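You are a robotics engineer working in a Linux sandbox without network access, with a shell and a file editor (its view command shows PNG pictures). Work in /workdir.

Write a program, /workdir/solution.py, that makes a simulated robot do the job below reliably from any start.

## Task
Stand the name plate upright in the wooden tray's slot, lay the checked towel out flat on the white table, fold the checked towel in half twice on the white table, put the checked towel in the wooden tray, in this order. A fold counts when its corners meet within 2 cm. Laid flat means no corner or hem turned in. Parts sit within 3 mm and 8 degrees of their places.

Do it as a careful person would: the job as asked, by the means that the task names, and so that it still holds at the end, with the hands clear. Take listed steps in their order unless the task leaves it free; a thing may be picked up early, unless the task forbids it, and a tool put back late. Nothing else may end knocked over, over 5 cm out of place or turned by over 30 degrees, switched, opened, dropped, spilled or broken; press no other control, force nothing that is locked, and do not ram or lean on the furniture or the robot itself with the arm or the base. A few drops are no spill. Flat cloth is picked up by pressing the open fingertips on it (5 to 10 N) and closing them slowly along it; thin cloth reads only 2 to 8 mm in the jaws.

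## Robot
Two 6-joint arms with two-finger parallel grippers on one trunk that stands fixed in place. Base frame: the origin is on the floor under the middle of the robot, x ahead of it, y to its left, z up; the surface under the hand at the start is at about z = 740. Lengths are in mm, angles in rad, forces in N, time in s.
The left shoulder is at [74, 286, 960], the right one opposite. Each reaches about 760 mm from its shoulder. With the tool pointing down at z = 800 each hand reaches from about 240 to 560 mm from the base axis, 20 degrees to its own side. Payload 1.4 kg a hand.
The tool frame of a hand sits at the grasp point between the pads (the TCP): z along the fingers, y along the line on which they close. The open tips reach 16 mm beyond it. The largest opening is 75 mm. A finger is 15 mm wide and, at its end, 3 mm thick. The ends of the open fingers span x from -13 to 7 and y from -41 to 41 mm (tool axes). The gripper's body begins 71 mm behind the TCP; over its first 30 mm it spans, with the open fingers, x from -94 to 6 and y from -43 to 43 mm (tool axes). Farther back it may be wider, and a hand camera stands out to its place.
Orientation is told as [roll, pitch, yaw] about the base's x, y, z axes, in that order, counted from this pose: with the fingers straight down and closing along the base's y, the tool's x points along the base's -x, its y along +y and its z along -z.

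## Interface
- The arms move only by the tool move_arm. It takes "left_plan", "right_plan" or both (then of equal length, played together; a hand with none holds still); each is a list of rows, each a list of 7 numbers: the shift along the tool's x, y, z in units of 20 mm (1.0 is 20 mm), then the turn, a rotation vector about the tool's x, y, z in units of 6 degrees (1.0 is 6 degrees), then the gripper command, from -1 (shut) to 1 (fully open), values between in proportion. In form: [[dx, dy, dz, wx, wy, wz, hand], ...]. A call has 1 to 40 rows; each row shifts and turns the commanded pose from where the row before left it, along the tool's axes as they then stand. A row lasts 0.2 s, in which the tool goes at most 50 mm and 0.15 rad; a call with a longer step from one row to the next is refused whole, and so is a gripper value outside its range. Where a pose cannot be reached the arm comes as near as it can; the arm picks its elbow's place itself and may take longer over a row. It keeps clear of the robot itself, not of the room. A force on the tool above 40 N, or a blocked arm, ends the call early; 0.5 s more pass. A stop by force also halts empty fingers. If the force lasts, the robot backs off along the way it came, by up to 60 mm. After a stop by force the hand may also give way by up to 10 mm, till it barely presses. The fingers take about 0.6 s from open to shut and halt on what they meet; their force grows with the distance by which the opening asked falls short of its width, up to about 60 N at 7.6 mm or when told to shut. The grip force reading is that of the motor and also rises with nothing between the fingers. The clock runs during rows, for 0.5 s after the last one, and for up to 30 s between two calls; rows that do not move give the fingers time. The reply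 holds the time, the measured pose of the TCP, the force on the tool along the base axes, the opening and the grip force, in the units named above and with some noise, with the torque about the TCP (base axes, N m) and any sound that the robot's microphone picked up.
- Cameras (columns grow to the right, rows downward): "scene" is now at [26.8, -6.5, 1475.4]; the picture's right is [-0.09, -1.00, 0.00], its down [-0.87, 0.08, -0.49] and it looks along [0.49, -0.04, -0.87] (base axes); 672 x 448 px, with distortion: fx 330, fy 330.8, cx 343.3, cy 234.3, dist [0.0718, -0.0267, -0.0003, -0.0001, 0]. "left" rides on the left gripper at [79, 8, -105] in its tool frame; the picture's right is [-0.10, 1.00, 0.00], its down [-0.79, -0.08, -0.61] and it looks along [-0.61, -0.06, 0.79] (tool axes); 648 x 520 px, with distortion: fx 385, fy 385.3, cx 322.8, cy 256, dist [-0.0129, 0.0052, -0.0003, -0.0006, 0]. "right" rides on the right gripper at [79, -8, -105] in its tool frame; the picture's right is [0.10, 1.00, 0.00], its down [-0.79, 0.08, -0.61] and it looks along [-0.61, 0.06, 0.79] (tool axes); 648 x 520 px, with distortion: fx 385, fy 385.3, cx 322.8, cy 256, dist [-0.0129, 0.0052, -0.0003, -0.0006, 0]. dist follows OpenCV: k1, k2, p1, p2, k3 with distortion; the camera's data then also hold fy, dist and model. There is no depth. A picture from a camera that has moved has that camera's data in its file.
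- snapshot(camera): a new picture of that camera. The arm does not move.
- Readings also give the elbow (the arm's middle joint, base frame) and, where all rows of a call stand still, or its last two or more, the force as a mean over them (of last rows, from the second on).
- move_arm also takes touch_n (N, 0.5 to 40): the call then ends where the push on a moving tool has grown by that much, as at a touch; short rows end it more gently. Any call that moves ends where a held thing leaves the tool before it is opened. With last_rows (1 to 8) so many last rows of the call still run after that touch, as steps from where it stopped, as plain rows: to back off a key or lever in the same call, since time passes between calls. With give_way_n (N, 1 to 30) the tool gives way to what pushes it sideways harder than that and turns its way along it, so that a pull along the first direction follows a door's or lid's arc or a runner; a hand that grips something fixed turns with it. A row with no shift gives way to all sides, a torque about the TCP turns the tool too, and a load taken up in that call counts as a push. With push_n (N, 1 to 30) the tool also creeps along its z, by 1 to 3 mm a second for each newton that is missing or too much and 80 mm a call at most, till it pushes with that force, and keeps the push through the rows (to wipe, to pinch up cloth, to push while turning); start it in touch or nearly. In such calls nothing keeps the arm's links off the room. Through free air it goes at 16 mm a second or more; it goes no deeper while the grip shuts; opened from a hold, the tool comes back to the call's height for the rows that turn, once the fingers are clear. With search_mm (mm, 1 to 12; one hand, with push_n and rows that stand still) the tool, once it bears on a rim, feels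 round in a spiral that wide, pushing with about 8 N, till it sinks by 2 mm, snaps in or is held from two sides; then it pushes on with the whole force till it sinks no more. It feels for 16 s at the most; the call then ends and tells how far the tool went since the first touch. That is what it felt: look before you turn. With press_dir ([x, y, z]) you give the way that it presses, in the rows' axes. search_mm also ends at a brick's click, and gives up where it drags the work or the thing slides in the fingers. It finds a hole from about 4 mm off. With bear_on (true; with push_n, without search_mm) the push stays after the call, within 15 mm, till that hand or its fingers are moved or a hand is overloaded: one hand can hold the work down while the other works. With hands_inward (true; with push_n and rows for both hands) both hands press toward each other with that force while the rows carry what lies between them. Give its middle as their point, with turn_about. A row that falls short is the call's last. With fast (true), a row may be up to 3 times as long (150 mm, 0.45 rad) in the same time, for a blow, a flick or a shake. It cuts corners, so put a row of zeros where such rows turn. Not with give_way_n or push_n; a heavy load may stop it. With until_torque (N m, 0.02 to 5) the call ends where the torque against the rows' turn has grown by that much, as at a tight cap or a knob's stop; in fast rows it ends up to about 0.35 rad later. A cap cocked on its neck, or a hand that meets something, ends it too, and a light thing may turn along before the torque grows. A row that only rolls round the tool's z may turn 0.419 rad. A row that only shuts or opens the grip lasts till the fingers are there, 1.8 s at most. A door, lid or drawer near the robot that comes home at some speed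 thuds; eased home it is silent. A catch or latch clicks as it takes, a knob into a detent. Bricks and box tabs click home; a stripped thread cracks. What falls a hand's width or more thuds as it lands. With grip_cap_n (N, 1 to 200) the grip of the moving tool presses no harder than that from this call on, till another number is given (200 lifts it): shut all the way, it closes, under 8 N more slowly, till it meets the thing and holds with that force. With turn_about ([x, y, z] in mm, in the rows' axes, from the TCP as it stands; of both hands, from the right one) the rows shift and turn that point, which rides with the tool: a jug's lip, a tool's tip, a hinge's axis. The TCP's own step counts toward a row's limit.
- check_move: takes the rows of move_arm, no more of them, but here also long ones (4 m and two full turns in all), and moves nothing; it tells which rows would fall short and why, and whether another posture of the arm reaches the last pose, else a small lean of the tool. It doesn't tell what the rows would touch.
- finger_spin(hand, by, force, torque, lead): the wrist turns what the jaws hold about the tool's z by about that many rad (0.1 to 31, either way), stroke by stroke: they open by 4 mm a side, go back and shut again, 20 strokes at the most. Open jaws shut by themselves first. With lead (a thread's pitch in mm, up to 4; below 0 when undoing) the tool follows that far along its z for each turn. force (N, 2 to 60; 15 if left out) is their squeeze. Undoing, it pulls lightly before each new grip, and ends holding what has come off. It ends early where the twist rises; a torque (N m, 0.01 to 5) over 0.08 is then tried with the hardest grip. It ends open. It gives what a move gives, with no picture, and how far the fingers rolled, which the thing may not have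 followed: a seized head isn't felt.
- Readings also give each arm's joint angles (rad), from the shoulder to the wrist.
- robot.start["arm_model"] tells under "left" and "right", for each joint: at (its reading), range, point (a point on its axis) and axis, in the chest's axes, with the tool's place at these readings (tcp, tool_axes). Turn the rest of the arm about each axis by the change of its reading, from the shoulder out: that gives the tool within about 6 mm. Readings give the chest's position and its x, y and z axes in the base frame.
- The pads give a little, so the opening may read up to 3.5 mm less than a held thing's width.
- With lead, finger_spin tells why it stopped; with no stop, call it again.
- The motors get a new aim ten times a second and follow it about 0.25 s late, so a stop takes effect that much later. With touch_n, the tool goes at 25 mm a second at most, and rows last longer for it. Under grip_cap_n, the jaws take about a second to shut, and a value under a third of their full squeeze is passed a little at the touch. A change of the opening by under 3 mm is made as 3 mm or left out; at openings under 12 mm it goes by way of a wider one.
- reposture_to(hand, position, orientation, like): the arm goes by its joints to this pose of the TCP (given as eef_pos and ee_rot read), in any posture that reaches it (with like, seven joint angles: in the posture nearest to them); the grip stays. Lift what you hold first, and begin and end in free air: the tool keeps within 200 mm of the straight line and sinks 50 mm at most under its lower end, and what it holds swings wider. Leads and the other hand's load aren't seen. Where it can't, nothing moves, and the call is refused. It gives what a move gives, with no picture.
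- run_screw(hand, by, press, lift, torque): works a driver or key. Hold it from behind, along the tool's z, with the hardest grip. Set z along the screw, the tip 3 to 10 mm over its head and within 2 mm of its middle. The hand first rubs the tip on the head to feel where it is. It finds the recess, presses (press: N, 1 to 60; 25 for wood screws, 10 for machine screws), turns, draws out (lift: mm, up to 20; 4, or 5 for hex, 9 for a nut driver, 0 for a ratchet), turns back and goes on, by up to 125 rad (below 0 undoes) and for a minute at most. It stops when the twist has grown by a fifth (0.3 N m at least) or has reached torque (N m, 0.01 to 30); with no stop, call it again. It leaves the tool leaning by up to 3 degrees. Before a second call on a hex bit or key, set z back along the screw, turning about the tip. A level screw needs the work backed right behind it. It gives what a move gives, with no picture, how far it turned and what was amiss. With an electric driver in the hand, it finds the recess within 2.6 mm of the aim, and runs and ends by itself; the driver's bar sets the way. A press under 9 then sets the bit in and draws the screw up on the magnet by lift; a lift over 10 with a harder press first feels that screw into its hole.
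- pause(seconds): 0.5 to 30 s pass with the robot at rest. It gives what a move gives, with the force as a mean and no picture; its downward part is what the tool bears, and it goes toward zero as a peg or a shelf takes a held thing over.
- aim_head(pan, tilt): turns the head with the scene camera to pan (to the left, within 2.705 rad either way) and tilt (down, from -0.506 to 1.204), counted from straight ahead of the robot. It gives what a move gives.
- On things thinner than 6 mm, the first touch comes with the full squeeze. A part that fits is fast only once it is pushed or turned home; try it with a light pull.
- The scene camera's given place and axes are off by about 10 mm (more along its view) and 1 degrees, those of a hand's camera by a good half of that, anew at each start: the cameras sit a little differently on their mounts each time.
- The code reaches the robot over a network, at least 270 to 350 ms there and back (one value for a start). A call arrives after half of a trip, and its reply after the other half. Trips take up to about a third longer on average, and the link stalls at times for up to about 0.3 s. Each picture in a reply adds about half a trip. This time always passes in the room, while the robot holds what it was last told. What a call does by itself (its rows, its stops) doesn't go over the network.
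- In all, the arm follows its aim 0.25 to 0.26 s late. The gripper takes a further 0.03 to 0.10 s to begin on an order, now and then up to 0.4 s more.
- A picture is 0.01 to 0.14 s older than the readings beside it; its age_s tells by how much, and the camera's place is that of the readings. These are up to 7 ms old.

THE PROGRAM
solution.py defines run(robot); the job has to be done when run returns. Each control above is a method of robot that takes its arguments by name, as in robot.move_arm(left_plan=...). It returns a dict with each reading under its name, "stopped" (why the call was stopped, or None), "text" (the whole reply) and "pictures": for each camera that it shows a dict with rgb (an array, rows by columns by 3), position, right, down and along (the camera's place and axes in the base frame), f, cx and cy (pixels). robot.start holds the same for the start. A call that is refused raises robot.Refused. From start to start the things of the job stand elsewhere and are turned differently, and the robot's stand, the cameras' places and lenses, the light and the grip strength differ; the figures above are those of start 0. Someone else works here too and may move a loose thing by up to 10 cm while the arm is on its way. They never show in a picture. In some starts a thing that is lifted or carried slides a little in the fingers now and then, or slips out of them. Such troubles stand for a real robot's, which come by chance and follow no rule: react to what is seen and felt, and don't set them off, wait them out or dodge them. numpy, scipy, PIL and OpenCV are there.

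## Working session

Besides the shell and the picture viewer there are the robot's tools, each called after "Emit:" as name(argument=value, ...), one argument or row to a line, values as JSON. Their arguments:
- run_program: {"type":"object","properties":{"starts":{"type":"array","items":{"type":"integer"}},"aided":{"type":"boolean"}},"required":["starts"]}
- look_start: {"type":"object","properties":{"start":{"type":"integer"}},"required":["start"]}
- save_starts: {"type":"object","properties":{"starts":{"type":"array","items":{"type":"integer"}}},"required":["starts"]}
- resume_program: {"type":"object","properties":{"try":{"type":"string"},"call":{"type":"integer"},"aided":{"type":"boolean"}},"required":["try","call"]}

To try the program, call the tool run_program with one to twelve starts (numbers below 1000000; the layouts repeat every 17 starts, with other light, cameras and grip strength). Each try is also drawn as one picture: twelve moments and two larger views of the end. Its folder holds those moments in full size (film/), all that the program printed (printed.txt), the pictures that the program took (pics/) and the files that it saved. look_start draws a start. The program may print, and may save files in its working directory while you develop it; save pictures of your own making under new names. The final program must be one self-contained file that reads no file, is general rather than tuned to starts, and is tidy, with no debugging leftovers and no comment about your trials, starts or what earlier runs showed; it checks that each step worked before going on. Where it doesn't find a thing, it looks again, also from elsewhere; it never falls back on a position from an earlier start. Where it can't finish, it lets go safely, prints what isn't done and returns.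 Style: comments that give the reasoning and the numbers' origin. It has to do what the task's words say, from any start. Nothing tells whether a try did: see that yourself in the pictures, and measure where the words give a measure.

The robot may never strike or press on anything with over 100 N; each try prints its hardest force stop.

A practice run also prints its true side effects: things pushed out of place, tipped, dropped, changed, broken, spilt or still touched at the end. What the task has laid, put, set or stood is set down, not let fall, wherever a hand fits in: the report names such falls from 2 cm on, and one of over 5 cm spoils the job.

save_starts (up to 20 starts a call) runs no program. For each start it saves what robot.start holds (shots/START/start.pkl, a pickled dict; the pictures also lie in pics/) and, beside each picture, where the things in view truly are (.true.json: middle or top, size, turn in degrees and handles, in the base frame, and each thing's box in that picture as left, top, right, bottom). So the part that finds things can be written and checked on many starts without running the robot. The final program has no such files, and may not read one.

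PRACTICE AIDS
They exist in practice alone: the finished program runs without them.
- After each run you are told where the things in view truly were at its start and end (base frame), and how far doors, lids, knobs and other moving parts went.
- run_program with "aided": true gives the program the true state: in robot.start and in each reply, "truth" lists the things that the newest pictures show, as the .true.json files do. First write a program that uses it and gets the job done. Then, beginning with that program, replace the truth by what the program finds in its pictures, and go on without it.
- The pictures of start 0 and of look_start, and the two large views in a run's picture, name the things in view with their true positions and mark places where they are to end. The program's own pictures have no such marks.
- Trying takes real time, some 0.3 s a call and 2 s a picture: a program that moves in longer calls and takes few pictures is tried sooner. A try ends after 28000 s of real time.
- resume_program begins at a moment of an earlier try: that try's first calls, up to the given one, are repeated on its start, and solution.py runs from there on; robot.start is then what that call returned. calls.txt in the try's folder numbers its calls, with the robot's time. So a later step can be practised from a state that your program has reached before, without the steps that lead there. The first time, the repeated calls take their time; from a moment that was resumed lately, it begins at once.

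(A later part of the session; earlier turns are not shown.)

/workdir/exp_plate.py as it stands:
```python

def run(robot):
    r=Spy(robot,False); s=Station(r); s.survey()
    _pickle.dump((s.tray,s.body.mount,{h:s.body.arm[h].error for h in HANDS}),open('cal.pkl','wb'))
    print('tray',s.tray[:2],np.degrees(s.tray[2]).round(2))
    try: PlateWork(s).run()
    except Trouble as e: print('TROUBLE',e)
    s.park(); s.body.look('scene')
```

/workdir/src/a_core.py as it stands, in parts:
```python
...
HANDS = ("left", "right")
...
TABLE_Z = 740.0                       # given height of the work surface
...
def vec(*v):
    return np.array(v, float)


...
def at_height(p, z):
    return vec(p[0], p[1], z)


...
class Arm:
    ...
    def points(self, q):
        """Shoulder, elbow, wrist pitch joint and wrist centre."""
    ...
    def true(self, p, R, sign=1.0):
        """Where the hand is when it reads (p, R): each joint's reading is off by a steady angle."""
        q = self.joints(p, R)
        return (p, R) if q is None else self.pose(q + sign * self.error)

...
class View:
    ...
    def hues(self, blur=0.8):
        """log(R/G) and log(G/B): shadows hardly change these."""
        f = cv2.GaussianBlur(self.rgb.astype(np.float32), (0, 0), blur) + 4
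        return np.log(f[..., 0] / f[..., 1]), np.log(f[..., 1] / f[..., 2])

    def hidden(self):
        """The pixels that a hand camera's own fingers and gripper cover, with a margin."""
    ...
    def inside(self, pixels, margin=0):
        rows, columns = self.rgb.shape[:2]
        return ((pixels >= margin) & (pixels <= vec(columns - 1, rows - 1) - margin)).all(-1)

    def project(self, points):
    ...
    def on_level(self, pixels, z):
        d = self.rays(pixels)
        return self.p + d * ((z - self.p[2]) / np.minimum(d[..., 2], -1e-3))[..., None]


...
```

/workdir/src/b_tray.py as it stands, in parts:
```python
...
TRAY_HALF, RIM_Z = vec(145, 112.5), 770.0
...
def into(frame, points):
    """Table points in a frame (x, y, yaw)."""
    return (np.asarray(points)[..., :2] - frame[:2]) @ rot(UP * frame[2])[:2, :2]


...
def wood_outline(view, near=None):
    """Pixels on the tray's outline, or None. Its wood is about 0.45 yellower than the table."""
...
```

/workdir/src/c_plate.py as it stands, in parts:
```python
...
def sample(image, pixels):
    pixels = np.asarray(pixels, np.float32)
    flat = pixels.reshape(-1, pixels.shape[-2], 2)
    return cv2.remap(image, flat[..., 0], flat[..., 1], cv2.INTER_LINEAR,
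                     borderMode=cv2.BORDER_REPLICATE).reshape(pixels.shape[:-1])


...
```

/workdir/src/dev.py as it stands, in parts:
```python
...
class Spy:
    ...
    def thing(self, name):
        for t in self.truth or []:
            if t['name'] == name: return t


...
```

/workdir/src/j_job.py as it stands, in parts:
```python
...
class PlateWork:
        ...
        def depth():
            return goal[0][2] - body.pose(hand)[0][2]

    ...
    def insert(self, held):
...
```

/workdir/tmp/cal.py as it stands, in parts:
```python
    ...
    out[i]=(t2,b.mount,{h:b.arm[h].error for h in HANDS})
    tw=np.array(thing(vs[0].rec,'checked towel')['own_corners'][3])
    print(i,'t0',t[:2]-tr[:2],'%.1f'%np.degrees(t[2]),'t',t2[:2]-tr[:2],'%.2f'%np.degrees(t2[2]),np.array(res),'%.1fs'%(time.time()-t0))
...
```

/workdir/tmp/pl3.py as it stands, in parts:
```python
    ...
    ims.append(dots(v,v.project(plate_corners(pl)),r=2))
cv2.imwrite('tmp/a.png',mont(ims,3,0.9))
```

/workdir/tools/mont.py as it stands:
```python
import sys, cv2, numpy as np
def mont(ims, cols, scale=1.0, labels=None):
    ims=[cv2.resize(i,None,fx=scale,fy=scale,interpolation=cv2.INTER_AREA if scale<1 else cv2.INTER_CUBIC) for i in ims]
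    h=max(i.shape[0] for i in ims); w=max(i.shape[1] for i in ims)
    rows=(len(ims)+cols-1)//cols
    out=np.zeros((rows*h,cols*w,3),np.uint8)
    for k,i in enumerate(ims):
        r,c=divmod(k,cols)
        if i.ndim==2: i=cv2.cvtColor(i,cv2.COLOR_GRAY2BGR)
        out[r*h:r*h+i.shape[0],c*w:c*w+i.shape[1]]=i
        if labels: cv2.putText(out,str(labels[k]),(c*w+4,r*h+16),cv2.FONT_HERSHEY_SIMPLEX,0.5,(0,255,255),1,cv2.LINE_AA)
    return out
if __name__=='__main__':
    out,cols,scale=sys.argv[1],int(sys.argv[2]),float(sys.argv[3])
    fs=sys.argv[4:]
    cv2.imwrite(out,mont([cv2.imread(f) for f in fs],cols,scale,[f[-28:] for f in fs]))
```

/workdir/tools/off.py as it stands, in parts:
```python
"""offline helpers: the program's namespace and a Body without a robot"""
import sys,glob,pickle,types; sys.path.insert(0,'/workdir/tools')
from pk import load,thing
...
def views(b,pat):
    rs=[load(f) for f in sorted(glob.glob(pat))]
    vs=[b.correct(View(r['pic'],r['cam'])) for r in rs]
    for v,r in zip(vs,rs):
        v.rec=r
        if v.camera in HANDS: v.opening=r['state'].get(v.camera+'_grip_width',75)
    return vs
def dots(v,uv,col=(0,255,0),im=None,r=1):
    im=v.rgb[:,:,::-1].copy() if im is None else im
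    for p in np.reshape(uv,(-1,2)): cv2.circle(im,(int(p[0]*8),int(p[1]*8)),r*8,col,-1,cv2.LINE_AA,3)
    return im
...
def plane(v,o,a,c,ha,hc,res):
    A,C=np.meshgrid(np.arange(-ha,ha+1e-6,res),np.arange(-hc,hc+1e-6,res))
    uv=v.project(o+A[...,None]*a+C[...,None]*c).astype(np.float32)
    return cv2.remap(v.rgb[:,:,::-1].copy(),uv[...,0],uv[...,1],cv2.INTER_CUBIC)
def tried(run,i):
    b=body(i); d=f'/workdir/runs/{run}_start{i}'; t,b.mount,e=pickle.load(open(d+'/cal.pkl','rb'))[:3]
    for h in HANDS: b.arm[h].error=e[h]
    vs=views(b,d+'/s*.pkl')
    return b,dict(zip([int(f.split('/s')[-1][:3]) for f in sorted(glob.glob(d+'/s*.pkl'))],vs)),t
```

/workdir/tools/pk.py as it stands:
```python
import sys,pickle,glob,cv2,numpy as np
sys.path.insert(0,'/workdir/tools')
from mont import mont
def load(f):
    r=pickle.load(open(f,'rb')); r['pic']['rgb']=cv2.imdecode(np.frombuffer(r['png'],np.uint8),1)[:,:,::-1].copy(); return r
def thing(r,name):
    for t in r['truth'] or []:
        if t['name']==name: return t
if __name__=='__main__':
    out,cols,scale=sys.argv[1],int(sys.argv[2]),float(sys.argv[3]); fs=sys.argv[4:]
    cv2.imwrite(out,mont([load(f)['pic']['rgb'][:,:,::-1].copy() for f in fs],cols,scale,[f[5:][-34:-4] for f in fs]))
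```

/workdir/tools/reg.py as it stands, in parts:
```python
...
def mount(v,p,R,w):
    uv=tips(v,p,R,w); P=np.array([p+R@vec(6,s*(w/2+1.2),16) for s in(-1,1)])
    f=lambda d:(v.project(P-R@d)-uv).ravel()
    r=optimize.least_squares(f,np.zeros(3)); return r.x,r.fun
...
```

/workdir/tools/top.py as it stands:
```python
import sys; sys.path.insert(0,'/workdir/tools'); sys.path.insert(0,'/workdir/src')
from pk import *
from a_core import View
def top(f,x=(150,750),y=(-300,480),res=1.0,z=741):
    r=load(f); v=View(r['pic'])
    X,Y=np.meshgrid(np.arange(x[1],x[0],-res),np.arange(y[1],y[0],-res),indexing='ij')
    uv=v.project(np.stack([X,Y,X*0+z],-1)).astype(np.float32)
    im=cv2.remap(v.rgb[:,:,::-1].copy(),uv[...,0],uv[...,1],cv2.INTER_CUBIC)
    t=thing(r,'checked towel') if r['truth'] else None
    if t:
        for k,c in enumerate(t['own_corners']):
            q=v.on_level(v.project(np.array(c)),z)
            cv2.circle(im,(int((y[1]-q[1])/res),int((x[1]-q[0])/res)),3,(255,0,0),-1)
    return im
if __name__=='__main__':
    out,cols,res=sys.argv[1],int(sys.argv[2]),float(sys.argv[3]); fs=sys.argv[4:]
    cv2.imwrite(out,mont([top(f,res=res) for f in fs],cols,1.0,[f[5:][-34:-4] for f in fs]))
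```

Emit:
run_program(
  starts=[130,147,164,2,14],
  aided=true,
)

```text
start 130: the program ran to its end; ended at 125 s after 75 calls; force stops 0; side effects: none; picture: runs/032_start130/film.png
truly, at the start (base frame, mm): name plate middle [181.0, -220.0, 768.0], turned -94.0 degrees; checked towel middle [397.0, 388.0, 759.0], its own corners [[358.0, 395.0, 741.0], [289.0, 314.0, 770.0], [395.0, 294.0, 741.0], [558.0, 437.0, 741.0]], 30% lying open; white table top [430.0, 95.0, 740.0], turned -90.0 degrees; linen tray top [420.0, -270.0, 746.0], turned -90.0 degrees; wooden tray middle [411.0, -270.0, 755.0], turned -90.0 degrees
truly, at the end (base frame, mm): name plate middle [266.0, -270.0, 774.0], turned -91.0 degrees; checked towel middle [397.0, 388.0, 759.0], its own corners [[358.0, 395.0, 741.0], [289.0, 314.0, 770.0], [395.0, 294.0, 741.0], [558.0, 437.0, 741.0]], 30% lying open; white table top [430.0, 95.0, 740.0], turned -90.0 degrees; linen tray top [420.0, -270.0, 746.0], turned -90.0 degrees; wooden tray middle [411.0, -270.0, 755.0], turned -90.0 degrees
tray [ 416.4 -275. ] -0.57
hover 0.22 [ -1.2 -80.1   0. ]
hover 0.77 [-0.5  2.5  0. ]
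hover 0.85 [1.8 1.7 0. ]
slot (array([ 0.8, -0. ,  1. ]), np.float64(0.0)) plate (array([ 0.4, -0.3, -1.5]), array([-1.2,  1.8,  0.3]))
off [ 0.4 -0.2  4.2]
depth 8.4
in 23.7
seated 0.85 [0.8 1.5 3.5]

start 147: the program ran to its end; ended at 119 s after 75 calls; force stops 0; side effects: none; picture: runs/032_start147/film.png
truly, at the start (base frame, mm): name plate middle [181.0, -220.0, 768.0], turned -94.0 degrees; checked towel middle [397.0, 388.0, 759.0], its own corners [[358.0, 395.0, 741.0], [289.0, 314.0, 770.0], [395.0, 294.0, 741.0], [558.0, 437.0, 741.0]], 30% lying open; white table top [430.0, 95.0, 740.0], turned -90.0 degrees; linen tray top [420.0, -270.0, 746.0], turned -90.0 degrees; wooden tray middle [411.0, -270.0, 755.0], turned -90.0 degrees
truly, at the end (base frame, mm): name plate middle [266.0, -270.0, 774.0], turned -90.0 degrees; checked towel middle [397.0, 388.0, 759.0], its own corners [[358.0, 395.0, 741.0], [289.0, 314.0, 770.0], [395.0, 294.0, 741.0], [558.0, 437.0, 741.0]], 30% lying open; white table top [430.0, 95.0, 740.0], turned -90.0 degrees; linen tray top [420.0, -270.0, 746.0], turned -90.0 degrees; wooden tray middle [411.0, -270.0, 755.0], turned -90.0 degrees
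tray [ 416.1 -277.3] -0.97
hover 0.14 [ 60.2 -15.9   0. ]
hover 0.83 [-2.   2.5  0. ]
hover 0.87 [-1.2  1.1  0. ]
slot (array([0.4, 0.9, 0.3]), np.float64(0.0)) plate (array([-1.4, -0. ,  0.1]), array([-1.7, -0. ,  0.1]))
off [ 0.4 -0.6  4.5]
depth 7.8
in 26.0
seated 0.87 [1.1 1.4 3.5]

start 164: the program ran to its end; ended at 151 s after 91 calls; force stops 0; side effects: none; picture: runs/032_start164/film.png
truly, at the start (base frame, mm): name plate middle [181.0, -220.0, 768.0], turned -94.0 degrees; checked towel middle [397.0, 388.0, 759.0], its own corners [[358.0, 395.0, 741.0], [289.0, 314.0, 770.0], [395.0, 294.0, 741.0], [558.0, 437.0, 741.0]], 30% lying open; white table top [430.0, 95.0, 740.0], turned -90.0 degrees; linen tray top [420.0, -270.0, 746.0], turned -90.0 degrees; wooden tray middle [411.0, -270.0, 755.0], turned -90.0 degrees
truly, at the end (base frame, mm): name plate middle [267.0, -271.0, 774.0], turned -90.0 degrees; checked towel middle [397.0, 388.0, 759.0], its own corners [[358.0, 395.0, 741.0], [289.0, 314.0, 770.0], [395.0, 294.0, 741.0], [558.0, 437.0, 741.0]], 30% lying open; white table top [430.0, 95.0, 740.0], turned -90.0 degrees; linen tray top [420.0, -270.0, 746.0], turned -90.0 degrees; wooden tray middle [411.0, -270.0, 755.0], turned -90.0 degrees
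tray [ 417.5 -275.2] -0.94
hover 0.29 [ 6.6 57.5  0. ]
hover 0.32 [ 1.8 91.4  0. ]
hover 0.27 [ 7.8 67.7  0. ]
hover 0.85 [-0.9  3.7  0. ]
hover 0.88 [-1.3  0.2  0. ]
slot (array([ 0.2, -0.5,  0.3]), np.float64(0.2)) plate (array([-0.3,  0.2, -0.1]), array([-0.8, -0.2, -0.3]))
off [0.8 0.1 4.5]
depth 7.5
in 24.8
seated 0.88 [2.  0.3 3.5]

start 2: the program ran to its end; ended at 91 s after 57 calls; force stops 0; side effects: none; picture: runs/032_start2/film.png
truly, at the start (base frame, mm): name plate middle [257.0, -493.0, 768.0], turned -78.0 degrees; checked towel middle [447.0, 238.0, 759.0], its own corners [[408.0, 245.0, 741.0], [339.0, 164.0, 770.0], [445.0, 144.0, 741.0], [608.0, 287.0, 741.0]], 30% lying open; white table top [480.0, -55.0, 740.0], turned -90.0 degrees; linen tray top [470.0, -420.0, 746.0], turned -90.0 degrees; wooden tray middle [461.0, -420.0, 755.0], turned -90.0 degrees
truly, at the end (base frame, mm): name plate middle [316.0, -419.0, 774.0], turned -90.0 degrees; checked towel middle [447.0, 238.0, 759.0], its own corners [[408.0, 245.0, 741.0], [339.0, 164.0, 770.0], [445.0, 144.0, 741.0], [608.0, 287.0, 741.0]], 30% lying open; white table top [480.0, -55.0, 740.0], turned -90.0 degrees; linen tray top [470.0, -420.0, 746.0], turned -90.0 degrees; wooden tray middle [461.0, -420.0, 755.0], turned -90.0 degrees
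tray [ 467.2 -422.3] -0.58
hover 0.86 [0.6 5.  0. ]
slot (array([0.9, 0.3, 0.8]), np.float64(0.2)) plate (array([ 0.6,  0. , -0.3]), array([-0.7, -0.3, -0.3]))
off [-0.5 -0.6  4.3]
depth 6.6
in 25.5
seated 0.87 [0.9 2.1 3.5]

start 14: the program ran to its end; ended at 91 s after 53 calls; force stops 0; side effects: none; picture: runs/032_start14/film.png
truly, at the start (base frame, mm): name plate middle [335.0, -290.0, 768.0], turned -83.0 degrees; checked towel middle [547.0, 338.0, 759.0], its own corners [[508.0, 345.0, 741.0], [439.0, 264.0, 770.0], [545.0, 244.0, 741.0], [708.0, 387.0, 741.0]], 30% lying open; white table top [580.0, 45.0, 740.0], turned -90.0 degrees; linen tray top [570.0, -320.0, 746.0], turned -90.0 degrees; wooden tray middle [561.0, -320.0, 755.0], turned -90.0 degrees
truly, at the end (base frame, mm): name plate middle [417.0, -320.0, 774.0], turned -90.0 degrees; checked towel middle [547.0, 338.0, 759.0], its own corners [[508.0, 345.0, 741.0], [439.0, 264.0, 770.0], [545.0, 244.0, 741.0], [708.0, 387.0, 741.0]], 30% lying open; white table top [580.0, 45.0, 740.0], turned -90.0 degrees; linen tray top [570.0, -320.0, 746.0], turned -90.0 degrees; wooden tray middle [561.0, -320.0, 755.0], turned -90.0 degrees
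tray [ 562.9 -326.8] -1.02
hover 0.91 [0.5 3.9 0. ]
slot (array([-0.5, -1.4,  0.1]), np.float64(0.0)) plate (array([-1.6,  0.3,  4.6]), array([-0.7, -0.1, -0. ]))
off [ 0.6 -0.2  4.8]
depth 4.1
in 24.7
seated 0.89 [1.8 0.8 3.5]
```

```bash
cd /workdir
python - <<'E'
import sys; sys.path.insert(0,'/workdir/tools')
from off import *
ims=[]
for run,i in (('030',0),('030',7),('030',11)):
    b,vs,t=tried(run,i); v=vs[max(vs)]; tw=thing(v.rec,'checked towel'); c=np.array(tw['centre'])
    im=plane(v,at_height(c,745),vec(0,-1,0),vec(-1,0,0),200,200,0.7)
    for k,q in enumerate(tw['own_corners']):
        q=v.on_level(v.project(np.array(q)),745)-c
        cv2.putText(im,str(k),(int((200-q[1])/0.7),int((200-q[0])/0.7)),0,0.6,(255,0,0),2); cv2.circle(im,(int((200-q[1])/0.7),int((200-q[0])/0.7)),3,(255,0,0),-1)
    ims.append(im)
print(tw)
cv2.imwrite('tmp/a.png',mont(ims,3,1.0))
cv2.imwrite('tmp/b.png',mont([vs[max(vs)].rgb[:,:,::-1].copy()],1,1.5))
E
```

```text
{'name': 'checked towel', 'centre': [397.0, 388.0, 759.0], 'corners': [[409.0, 499.0, 754.0], [290.0, 310.0, 756.0], [454.0, 285.0, 744.0], [558.0, 437.0, 741.0]], 'top_z': 798.0, 'own_corners': [[358.0, 395.0, 741.0], [289.0, 314.0, 770.0], [395.0, 294.0, 741.0], [558.0, 437.0, 741.0]], 'lies_open': 0.3}
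```

View /workdir/tmp/a.png

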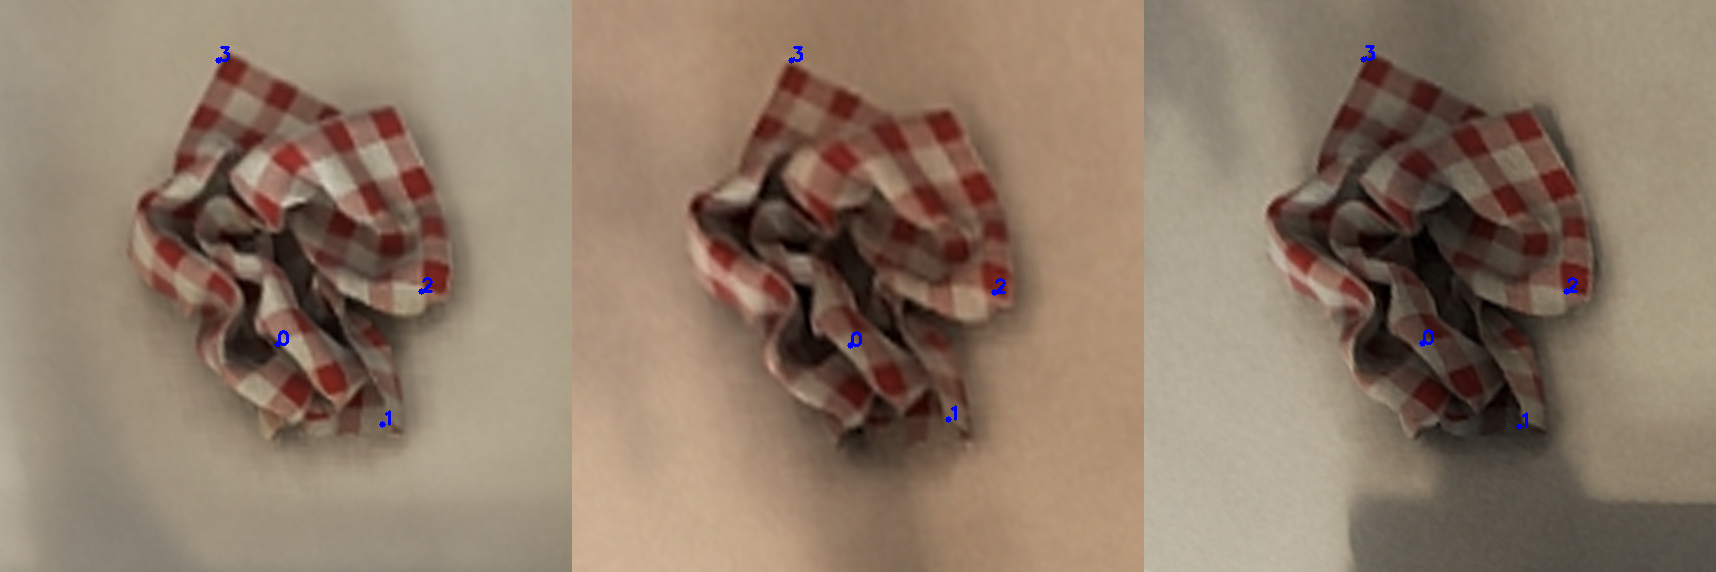

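View /workdir/tmp/b.png

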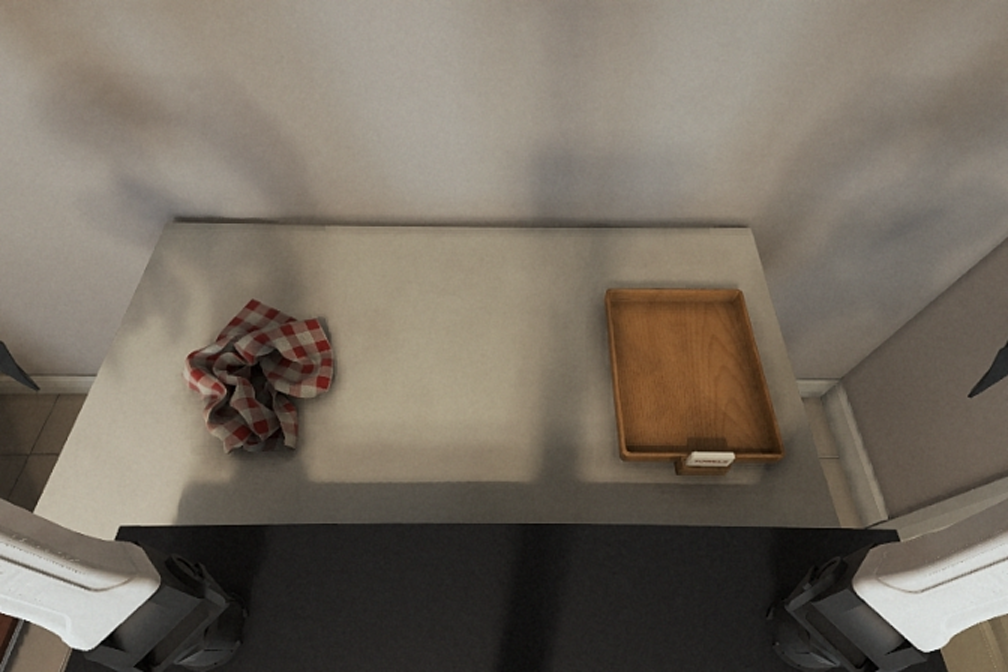

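```bash
cd /workdir && ls runs/0{05,06,07,08,09,11,12,13,14,15,16,17,18,19,20,21,22}_start0/s*scene.pkl | wc -l; python tools/top.py tmp/a.png 6 2.6 $(ls runs/0{05,06,07,08,09,14,15,16,17}_start0/s*scene.pkl 2>/dev/null| head -42)
```

```text
38ls: cannot access 'runs/006_start0/s*scene.pkl': No such file or directory
ls: cannot access 'runs/009_start0/s*scene.pkl': No such file or directory
```

View /workdir/tmp/a.png

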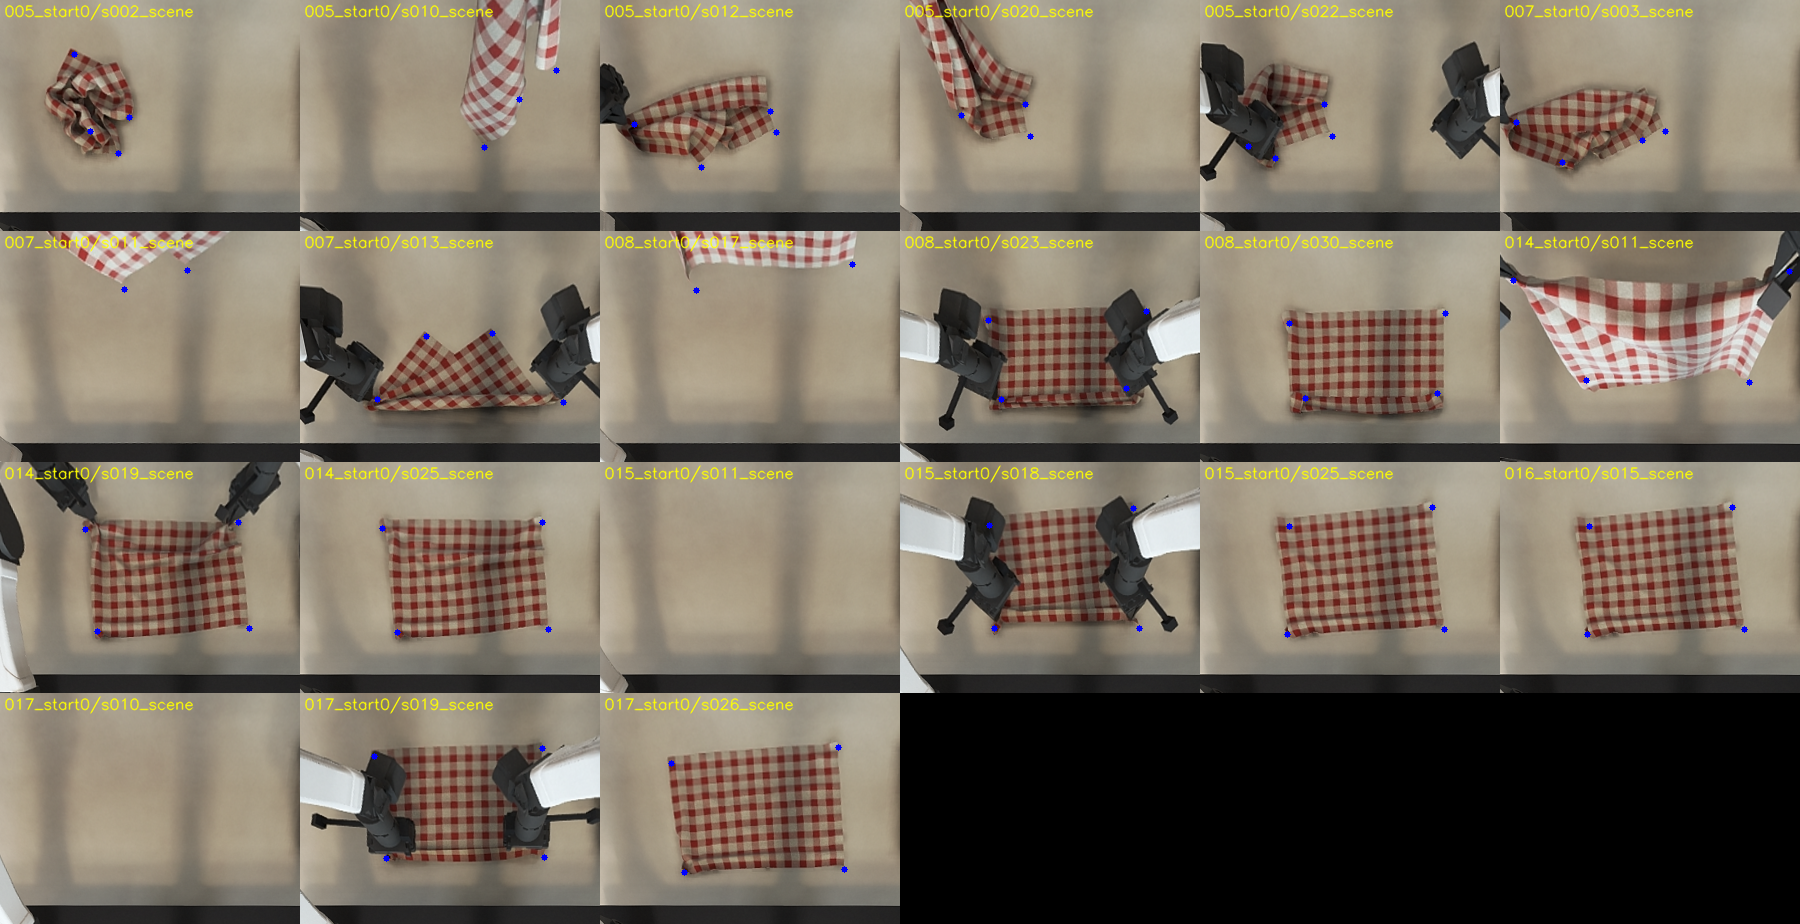

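```bash
cd /workdir && python - <<'E'
import sys; sys.path.insert(0,'/workdir/tools')
from off import *
b,_,t=tried('030',0)
ims=[]
for f in ('008_start0/s030','014_start0/s025','015_start0/s025','017_start0/s026'):
    v=views(b,f'runs/{f}_scene.pkl')[0]; tw=thing(v.rec,'checked towel'); c=np.array(tw['centre'])
    im=plane(v,at_height(c,742),vec(0,-1,0),vec(-1,0,0),270,210,0.65)
    for k,q in enumerate(tw['own_corners']):
        q=v.on_level(v.project(np.array(q)),742)-c
        cv2.circle(im,(int((270-q[1])/0.65),int((210-q[0])/0.65)),3,(255,0,0),-1)
    ims.append(im); print(f,tw['own_corners'],tw['lies_open'],tw['top_z'])
cv2.imwrite('tmp/a.png',mont(ims,2,1.0))
E
```

```text
008_start0/s030 [[323.0, -134.0, 754.0], [526.0, -156.0, 754.0], [509.0, 247.0, 741.0], [305.0, 197.0, 767.0]] 0.75 768.0
014_start0/s025 [[315.0, -167.0, 741.0], [584.0, -149.0, 752.0], [576.0, 266.0, 741.0], [306.0, 226.0, 741.0]] 0.84 768.0
015_start0/s025 [[315.0, -155.0, 741.0], [620.0, -122.0, 755.0], [582.0, 248.0, 742.0], [302.0, 252.0, 743.0]] 0.89 755.0
017_start0/s026 [[290.0, -157.0, 741.0], [597.0, -138.0, 755.0], [567.0, 295.0, 741.0], [276.0, 254.0, 760.0]] 0.95 760.0
```

View /workdir/tmp/a.png

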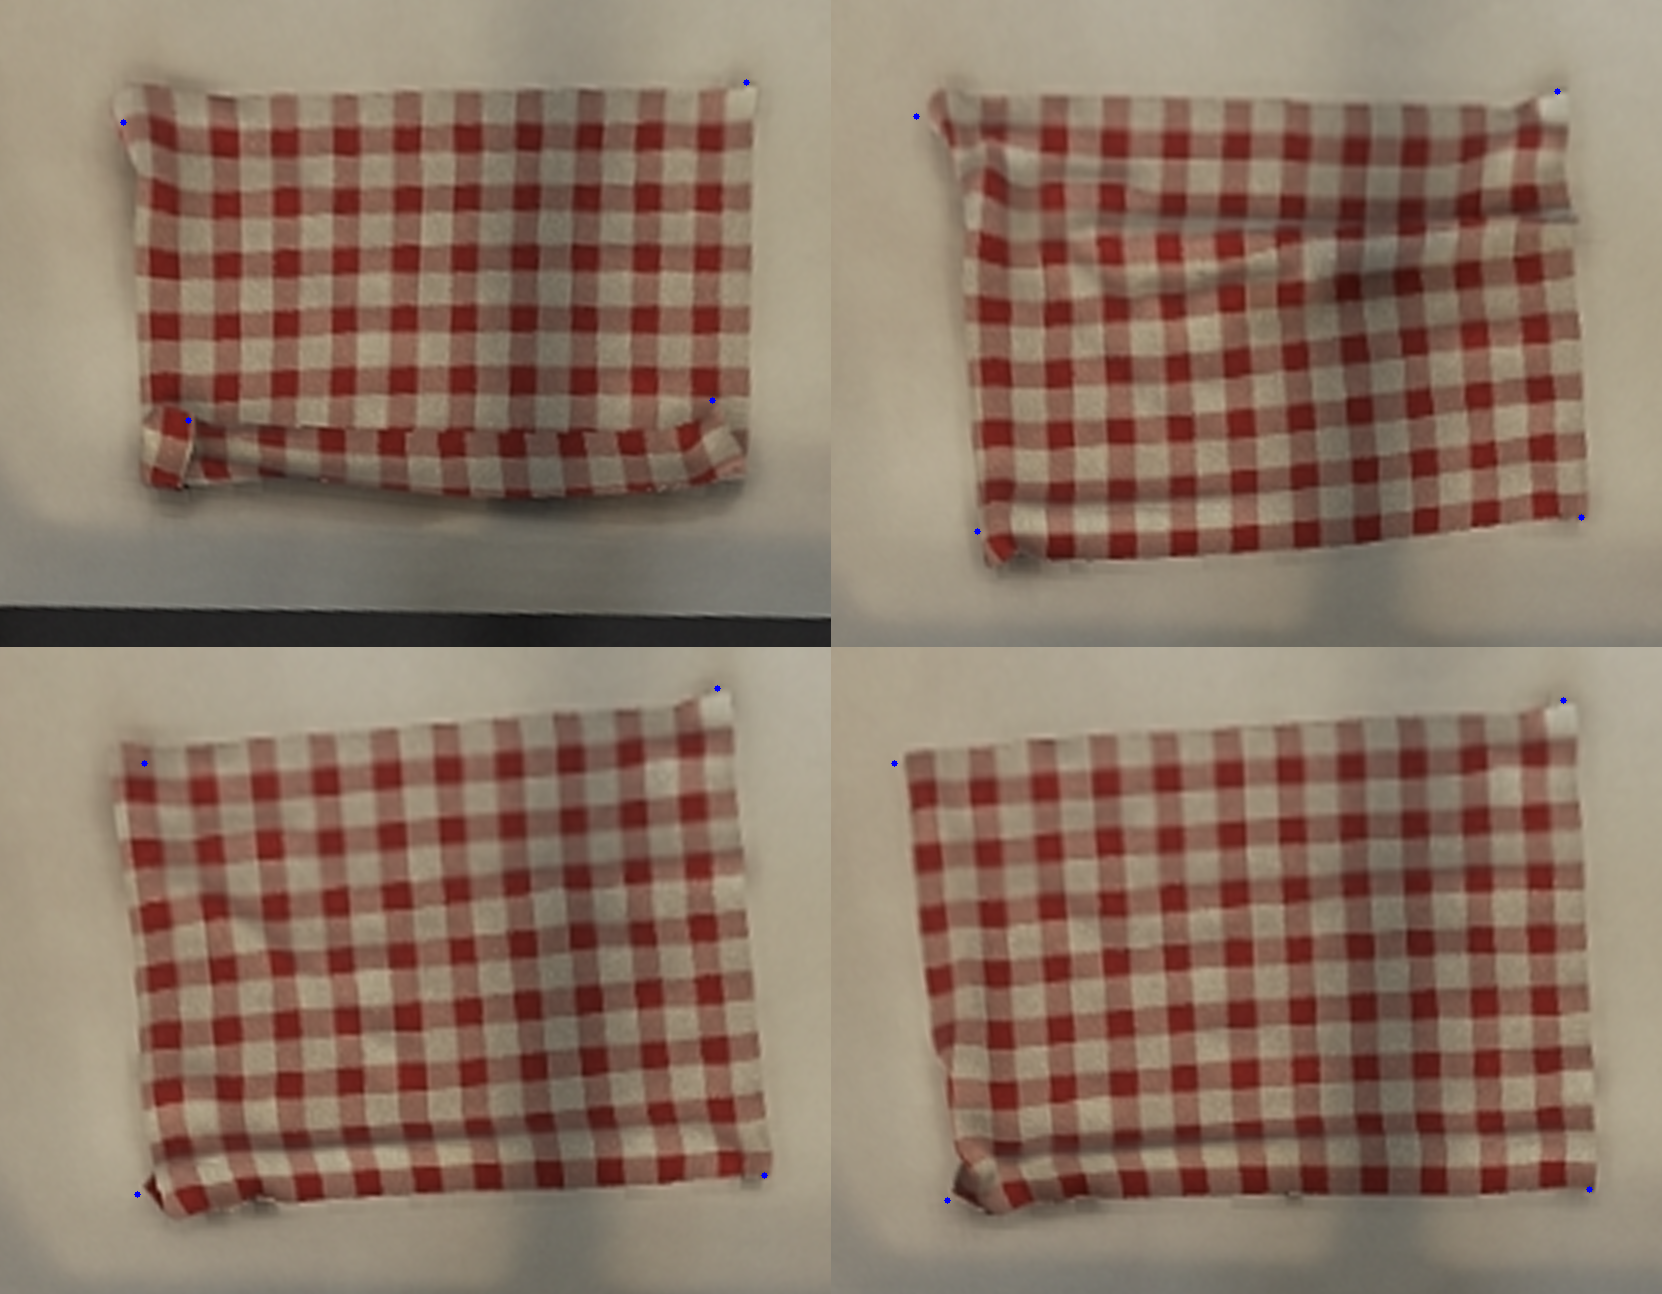

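```bash
cd /workdir && cat > src/d_towel.py <<'E'


# ---------------------------------------------------------------- seeing the table and the towel

TABLE_SIZE = vec(590, 1070)       # as measured, like the towel's size
CHECK = 20.0                      # the towel is 22 by 16 checks
TOWEL = vec(440, 320)
CLOTH_Z = TABLE_Z + 1.5
RES = 2.0                         # mm a pixel in top views, about the scene camera's resolution


def level_grid(low, high):
    x, y = np.meshgrid(np.arange(low[0], high[0], RES), np.arange(low[1], high[1], RES), indexing="ij")
    return np.stack([x, y, np.full_like(x, CLOTH_Z)], -1)


def find_table(view, tray):
    """The table top's (low, high) corners. It stands square to the robot, so each edge makes a peak in
    the median gradient along it; the stand hides the near edge, which follows from the depth."""
    grid = level_grid((200, -1100), (1100, 1100))
    x, y = grid[:, 0, 0], grid[0, :, 1]
    grey = np.log(sample(view.rgb.mean(-1).astype(np.float32), view.project(grid)) + 10)

    def edges(axis, part):
        return np.median(np.abs(ndimage.gaussian_filter(grey, 1.5, order=np.eye(2, dtype=int)[axis]))[part], 1 - axis)

    sides = ndimage.maximum_filter1d(edges(1, np.abs(x - tray[0]) < 150), 3)
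    pairs = np.sqrt(sides * np.interp(y + TABLE_SIZE[1], y, sides, right=0))
    right = y[np.argmax(pairs * (np.abs(y + TABLE_SIZE[1] / 2 - tray[1]) < TABLE_SIZE[1] / 2 - 70))]
    back = edges(0, np.s_[:, np.abs(y - right - TABLE_SIZE[1] / 2) < TABLE_SIZE[1] / 2])
    back *= (x > tray[0] + 120) & (x < tray[0] + 480)
    low = vec(x[np.argmax(back > 0.7 * back.max())] - TABLE_SIZE[0], right)
    return low, low + TABLE_SIZE


def ramp(x, blur):
    return np.clip(0.5 + x / blur, 0, 1)


def gingham(points, phase, size=(np.inf, np.inf), blur=7.0):
    """The ink at these points of the cloth, counted from a corner: two sets of stripes that add up to
    0 (white), 1 (pink) or 2 (red). phase tells for each set whether the corner's stripe is red."""
    ink, within = 0.0, 1.0
    for axis in (0, 1):
        u = points[..., axis]
        inner = np.clip(u, CHECK / 2, size[axis] - CHECK / 2) + CHECK * phase[axis]
        ink = ink + ramp(CHECK / 2 - np.abs(inner % (2 * CHECK) - 1.5 * CHECK), blur)
        within = within * ramp(np.minimum(u, size[axis] - u), blur)
    return ink * within


PHASES = ((0, 0), (0, 1), (1, 0), (1, 1))


class Top:
    """The table from above, in units of the towel's red ink; the white checks look like the table."""

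    def __init__(self, view, table, tray):
        self.low = table[0] - 30
        grid = level_grid(self.low, table[1] + 30)
        self.points, pixels = grid[..., :2], view.project(grid)
        behind = view.on_level(pixels, RIM_Z + 30)
        on_tray = [(np.abs(into(tray, p)) < TRAY_HALF + (25, 8)).all(-1) for p in (grid, behind)]
        self.seen = (view.inside(pixels, 2) & (sample(view.hidden().astype(np.float32), pixels) < 0.5) &
                     (sample(view.rgb[..., 0], pixels) > 28) & ~on_tray[0] & ~on_tray[1] &
                     ((self.points > table[0] - 5) & (self.points < table[1] + 5)).all(-1))
        red = sample(view.hues(0.5)[0], pixels)
        # Against the white ground, each stripe takes a third off the ratio of green to red.
        ink = 3 * (1 - np.exp(np.percentile(red[self.seen], 20) + 0.03 - red))
        self.ink = (np.clip(ink, 0, 2.2) * self.seen).astype(np.float32)
        self.cloth = self.outline()

    def outline(self):
        """The patch that holds the most red checks, with the white ones filled in."""
        inked = cv2.morphologyEx((self.ink > 0.6).astype(np.uint8), cv2.MORPH_OPEN, np.ones((3, 3), np.uint8))
        closed = cv2.morphologyEx(inked, cv2.MORPH_CLOSE, cv2.getStructuringElement(cv2.MORPH_ELLIPSE, (21, 21)))
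        labels, _ = ndimage.label(ndimage.binary_fill_holes(closed))
        reds = np.bincount(labels.ravel(), ((self.ink > 1.4) & (labels > 0)).ravel())
        return (labels == reds.argmax()) & (reds.max() > 100)

    def share(self):
        return self.cloth.sum() * RES ** 2 / TOWEL.prod()

    def at(self, points, image=None):
        image = self.ink if image is None else image.astype(np.float32)
        return sample(image, ((points - self.low) / RES)[..., ::-1])

    def inner(self, depth):
        """The points that lie at least that deep inside the outline."""
        return self.points[cv2.distanceTransform(self.cloth.astype(np.uint8), cv2.DIST_L2, 5) * RES >= depth]

    def match(self, pattern, weights, angles, near, reach):
        """The frame (x, y, yaw) within reach of near in which pattern fits best, and the rms miss.
        pattern and weights are functions of points in that frame; weights vanish beyond .radius."""
        half = int(weights.radius / RES)
        offsets = np.mgrid[-half:half + 1, -half:half + 1].transpose(1, 2, 0) * RES
        steps = np.arange(-half - int(reach / RES), half + int(reach / RES) + 1) * RES
        window = near + np.stack(np.meshgrid(steps, steps, indexing="ij"), -1)
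        ink, seen = self.at(window), self.at(window, self.seen)
        best = np.inf, None
        for angle in angles:
            local = into(vec(0, 0, angle), offsets)
            w, t = weights(local).astype(np.float32), pattern(local).astype(np.float32)
            sums = [cv2.matchTemplate(a * seen, b * w, cv2.TM_CCORR) for a, b in ((ink * ink, 1), (ink, t), (1, t * t), (1, 1))]
            # What can't be seen counts as a moderate miss.
            misses = (sums[0] - 2 * sums[1] + sums[2] + 0.15 * (w.sum() - sums[3])) / w.sum()
            i, j = np.unravel_index(misses.argmin(), misses.shape)
            best = min(best, (np.sqrt(max(misses[i, j], 0)), np.r_[window[i + half, j + half], angle]), key=lambda m: m[0])
        return best
E
cat > tmp/t1.py <<'E'
import sys,time; sys.path.insert(0,'/workdir/tools')
from off import *
for d in sorted(glob.glob('runs/02[679]_start*')+glob.glob('runs/03[02]_start*')):
    run,i=d[5:8],int(d.split('start')[1])
    b,vs,t=tried(run,i); v=vs[min(vs)]; t0=time.time(); lo,hi=find_table(v,t); t1=time.time()
    s=pickle.load(open(f'shots/{i%17}/start.pkl','rb'))
    import json
    tr=[x for x in json.load(open(glob.glob(f'shots/{i%17}/pics/*scene*true.json')[0])) if x['name']=='white table'][0]
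    T=Top(v,(lo,hi),t)
    print(i,(lo+hi)/2-tr['top'][:2],'%.2f'%T.share(),np.percentile(T.ink[T.cloth],[10,50,95]),np.percentile(T.ink[T.seen&~ndimage.binary_dilation(T.cloth,iterations=10)],[50,99,99.9])*10,'%.2f %.2f'%(t1-t0,time.time()-t1))
E
ls shots/0 shots/0/pics; python tmp/t1.py
```

```text
shots/0:
pics
start.pkl

shots/0/pics:
000_left.json
000_left.png
000_left.true.json
000_right.json
000_right.png
000_right.true.json
000_scene.json
000_scene.png
000_scene.true.jsonTraceback (most recent call last):
  File "/workdir/tmp/t1.py", line 8, in <module>
    tr=[x for x in json.load(open(glob.glob(f'shots/{i%17}/pics/*scene*true.json')[0])) if x['name']=='white table'][0]
                                                                                           ~^^^^^^^^
TypeError: string indices must be integers, not 'str'
```

```bash
cd /workdir && sed -i "s|^    tr=\[x for x in json.*|    tr=next(thing(w.rec,'white table') for w in vs.values() if w.rec['truth'] and thing(w.rec,'white table')) if v.rec['truth'] else dict(top=t[:2]+(10,365))|" tmp/t1.py && python tmp/t1.py
```

```text
11 [3.3 1.5] 0.24 [0.  0.5 1.7] [0.  0.8 2.7] 0.08 0.08
20 [-1.9 -3.7] 0.25 [0.2 0.6 1.6] [0.  1.2 1.8] 0.04 0.07
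39 [-2.7  2.6] 0.24 [0.1 0.5 1.6] [0.  0.7 2. ] 0.04 0.07
4 [-1.9 -5.8] 0.25 [0.2 0.6 1.7] [0.  2.4 3.3] 0.05 0.07
58 [-4.1 -2.9] 0.21 [0.  0.5 1.6] [0.  0.5 2.7] 0.05 0.07
77 [-3.2 -1.7] 0.24 [0.1 0.5 1.5] [0.  1.1 1.9] 0.05 0.07
9 [ 0.7 -1.1] 0.24 [0.1 0.6 1.6] [0.  0.7 1.6] 0.05 0.07
96 [ 2.3 -2.1] 0.23 [0.  0.5 1.6] [0.  0.8 4.4] 0.05 0.07
103 [ -21. -296.] 0.03 [0.3 0.7 1.6] [0.  1.7 5.1] 0.05 0.07
11 [ 1. -6.] 0.24 [0.  0.5 1.7] [0.  0.8 2.8] 0.07 0.07
125 [-1.  0.] 0.26 [0.1 0.6 1.7] [0.  1.6 2.2] 0.06 0.07
96 [-1. -6.] 0.24 [0.  0.5 1.6] [0.  0.7 3.1] 0.05 0.08
11 [-1. -4.] 0.24 [0.  0.5 1.7] [0.  0.8 2.9] 0.06 0.07
130 [-3. -6.] 0.24 [0.1 0.6 1.5] [0.  1.2 1.9] 0.06 0.07
96 [-3. -6.] 0.24 [0.  0.5 1.6] [0.  0.7 1.3] 0.05 0.07
0 [ 3. -6.] 0.25 [0.2 0.6 1.7] [0.  1.2 2.3] 0.06 0.08
11 [-1. -4.] 0.24 [0.  0.5 1.7] [0.  0.8 3. ] 0.06 0.08
130 [-5. -8.] 0.24 [0.1 0.6 1.5] [0.  1.2 1.9] 0.04 0.07
3 [-5. -4.] 0.25 [0.1 0.6 1.7] [0.  1.  1.5] 0.05 0.07
7 [-3.  0.] 0.21 [0.1 0.5 1.6] [0.  0.4 3.4] 0.05 0.08
8 [1. 4.] 0.24 [0.1 0.5 1.5] [0.  0.6 2.2] 0.06 0.07
130 [-5. -8.] 0.24 [0.1 0.6 1.5] [0.  1.2 1.9] 0.05 0.07
14 [ -9. -12.] 0.23 [0.2 0.6 1.5] [0.  1.4 3.1] 0.04 0.07
147 [-3. -8.] 0.25 [0.1 0.6 1.7] [0.  2.1 2.7] 0.05 0.07
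164 [-1. -8.] 0.25 [0.1 0.6 1.6] [0.  0.7 1.4] 0.07 0.07
2 [-1. -2.] 0.25 [0.2 0.6 1.5] [0.  1.1 2. ] 0.04 0.08
```

```bash
cd /workdir && cat > tmp/t2.py <<'E'
import sys,time; sys.path.insert(0,'/workdir/tools')
from off import *
b,vs,t=tried('027',103); v=vs[min(vs)]; print(t,b.mount['scene'][:3],np.degrees(b.mount['scene'][3:]),[np.degrees(b.arm[h].error) for h in HANDS],[k for k in vs])
im=plane(v,vec(600,0,741),vec(0,-1,0),vec(-1,0,0),900,450,2)
b,vs,t=tried('030',0); tb=find_table(vs[min(vs)],t)
v=views(b,'runs/017_start0/s026_scene.pkl')[0]; T=Top(v,tb,t)
h=np.histogram(T.ink[T.inner(10).shape[0]>0 and T.cloth],np.arange(0,2.3,0.1))[0]; print(h)
cv2.imwrite('tmp/a.png',mont([im,(T.ink[::-1,::-1]*100+T.cloth[::-1,::-1]*30).astype(np.uint8)],2,1))
E
python tmp/t2.py
```

```text
[ 559.9 -409.    -0. ] [-4.6  6.3 13.8] [-0.2  0.2 -0.4] [array([-0., -0., -0., -0., -0., -0.]), array([-0.2, -0.1, -0.1,  2.4, -4.2,  2.4])] [3, 5, 7, 10, 12, 14, 17, 19, 21, 23, 26, 28, 32, 40, 50, 52]
[1828 3014 1909 1754 1835 3007 5381 2128 1192  869  774  644  650  579  641  718  758 1088 1148  259    0    0]
```

View /workdir/tmp/a.png

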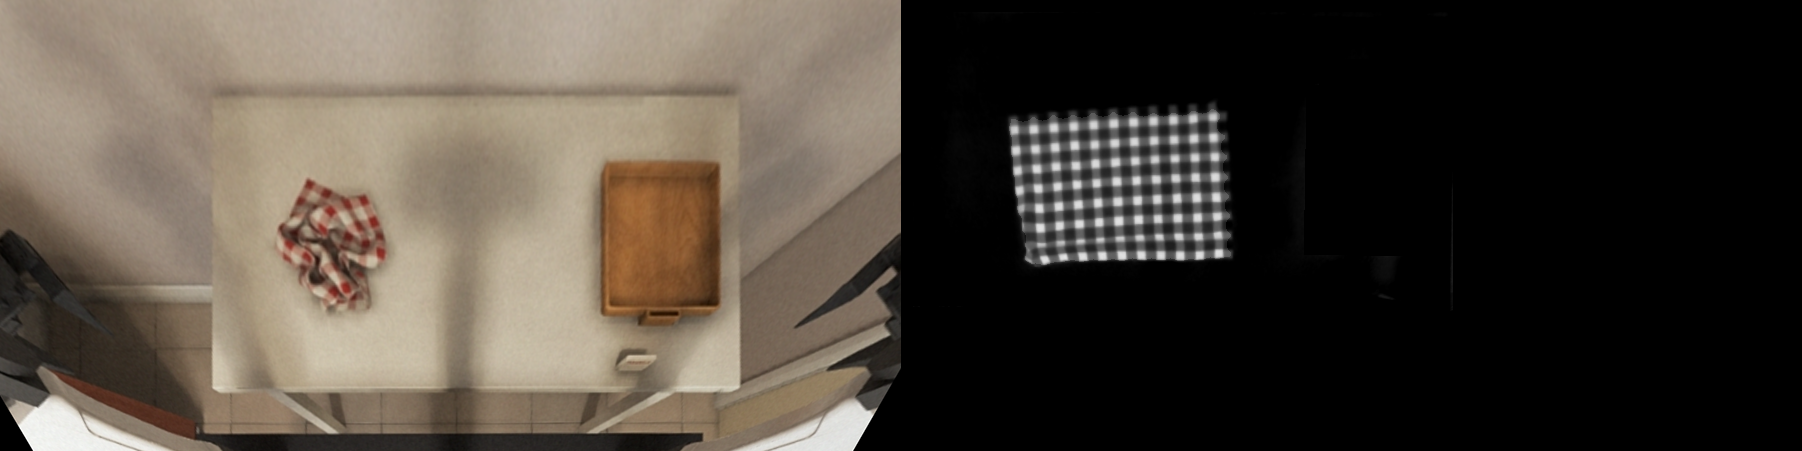

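```bash
cd /workdir && cat > tmp/t3.py <<'E'
import sys,time; sys.path.insert(0,'/workdir/tools')
from off import *
ims=[]
for run,i in (('027',103),('030',8),('032',14)):
  b,vs,t=tried(run,i)
  for k in (10,12,14):
    v=vs[k]; o=wood_outline(v,t); print(k,v.camera,v.tool[0],o is not None and len(o))
    ims.append(dots(v,o) if o is not None else v.rgb[:,:,::-1].copy())
cv2.imwrite('tmp/a.png',mont(ims,5,0.55))
E
python tmp/t3.py
```

```text
10 left [452.1 -75.5 895.8] False
12 left [ 432.3 -122.  1007.5] False
14 left [ 543.  -137.4  962.2] False
10 left [ 416.7 -104.5  893.1] 176
12 left [ 400.8 -117.7 1003.3] 160
14 left [ 509.3 -133.8  960.7] 170
10 left [465.5  10.5 897.6] 276
12 left [ 444.1 -123.9 1007.6] 158
14 left [ 552.7 -118.4  960.3] 212
```

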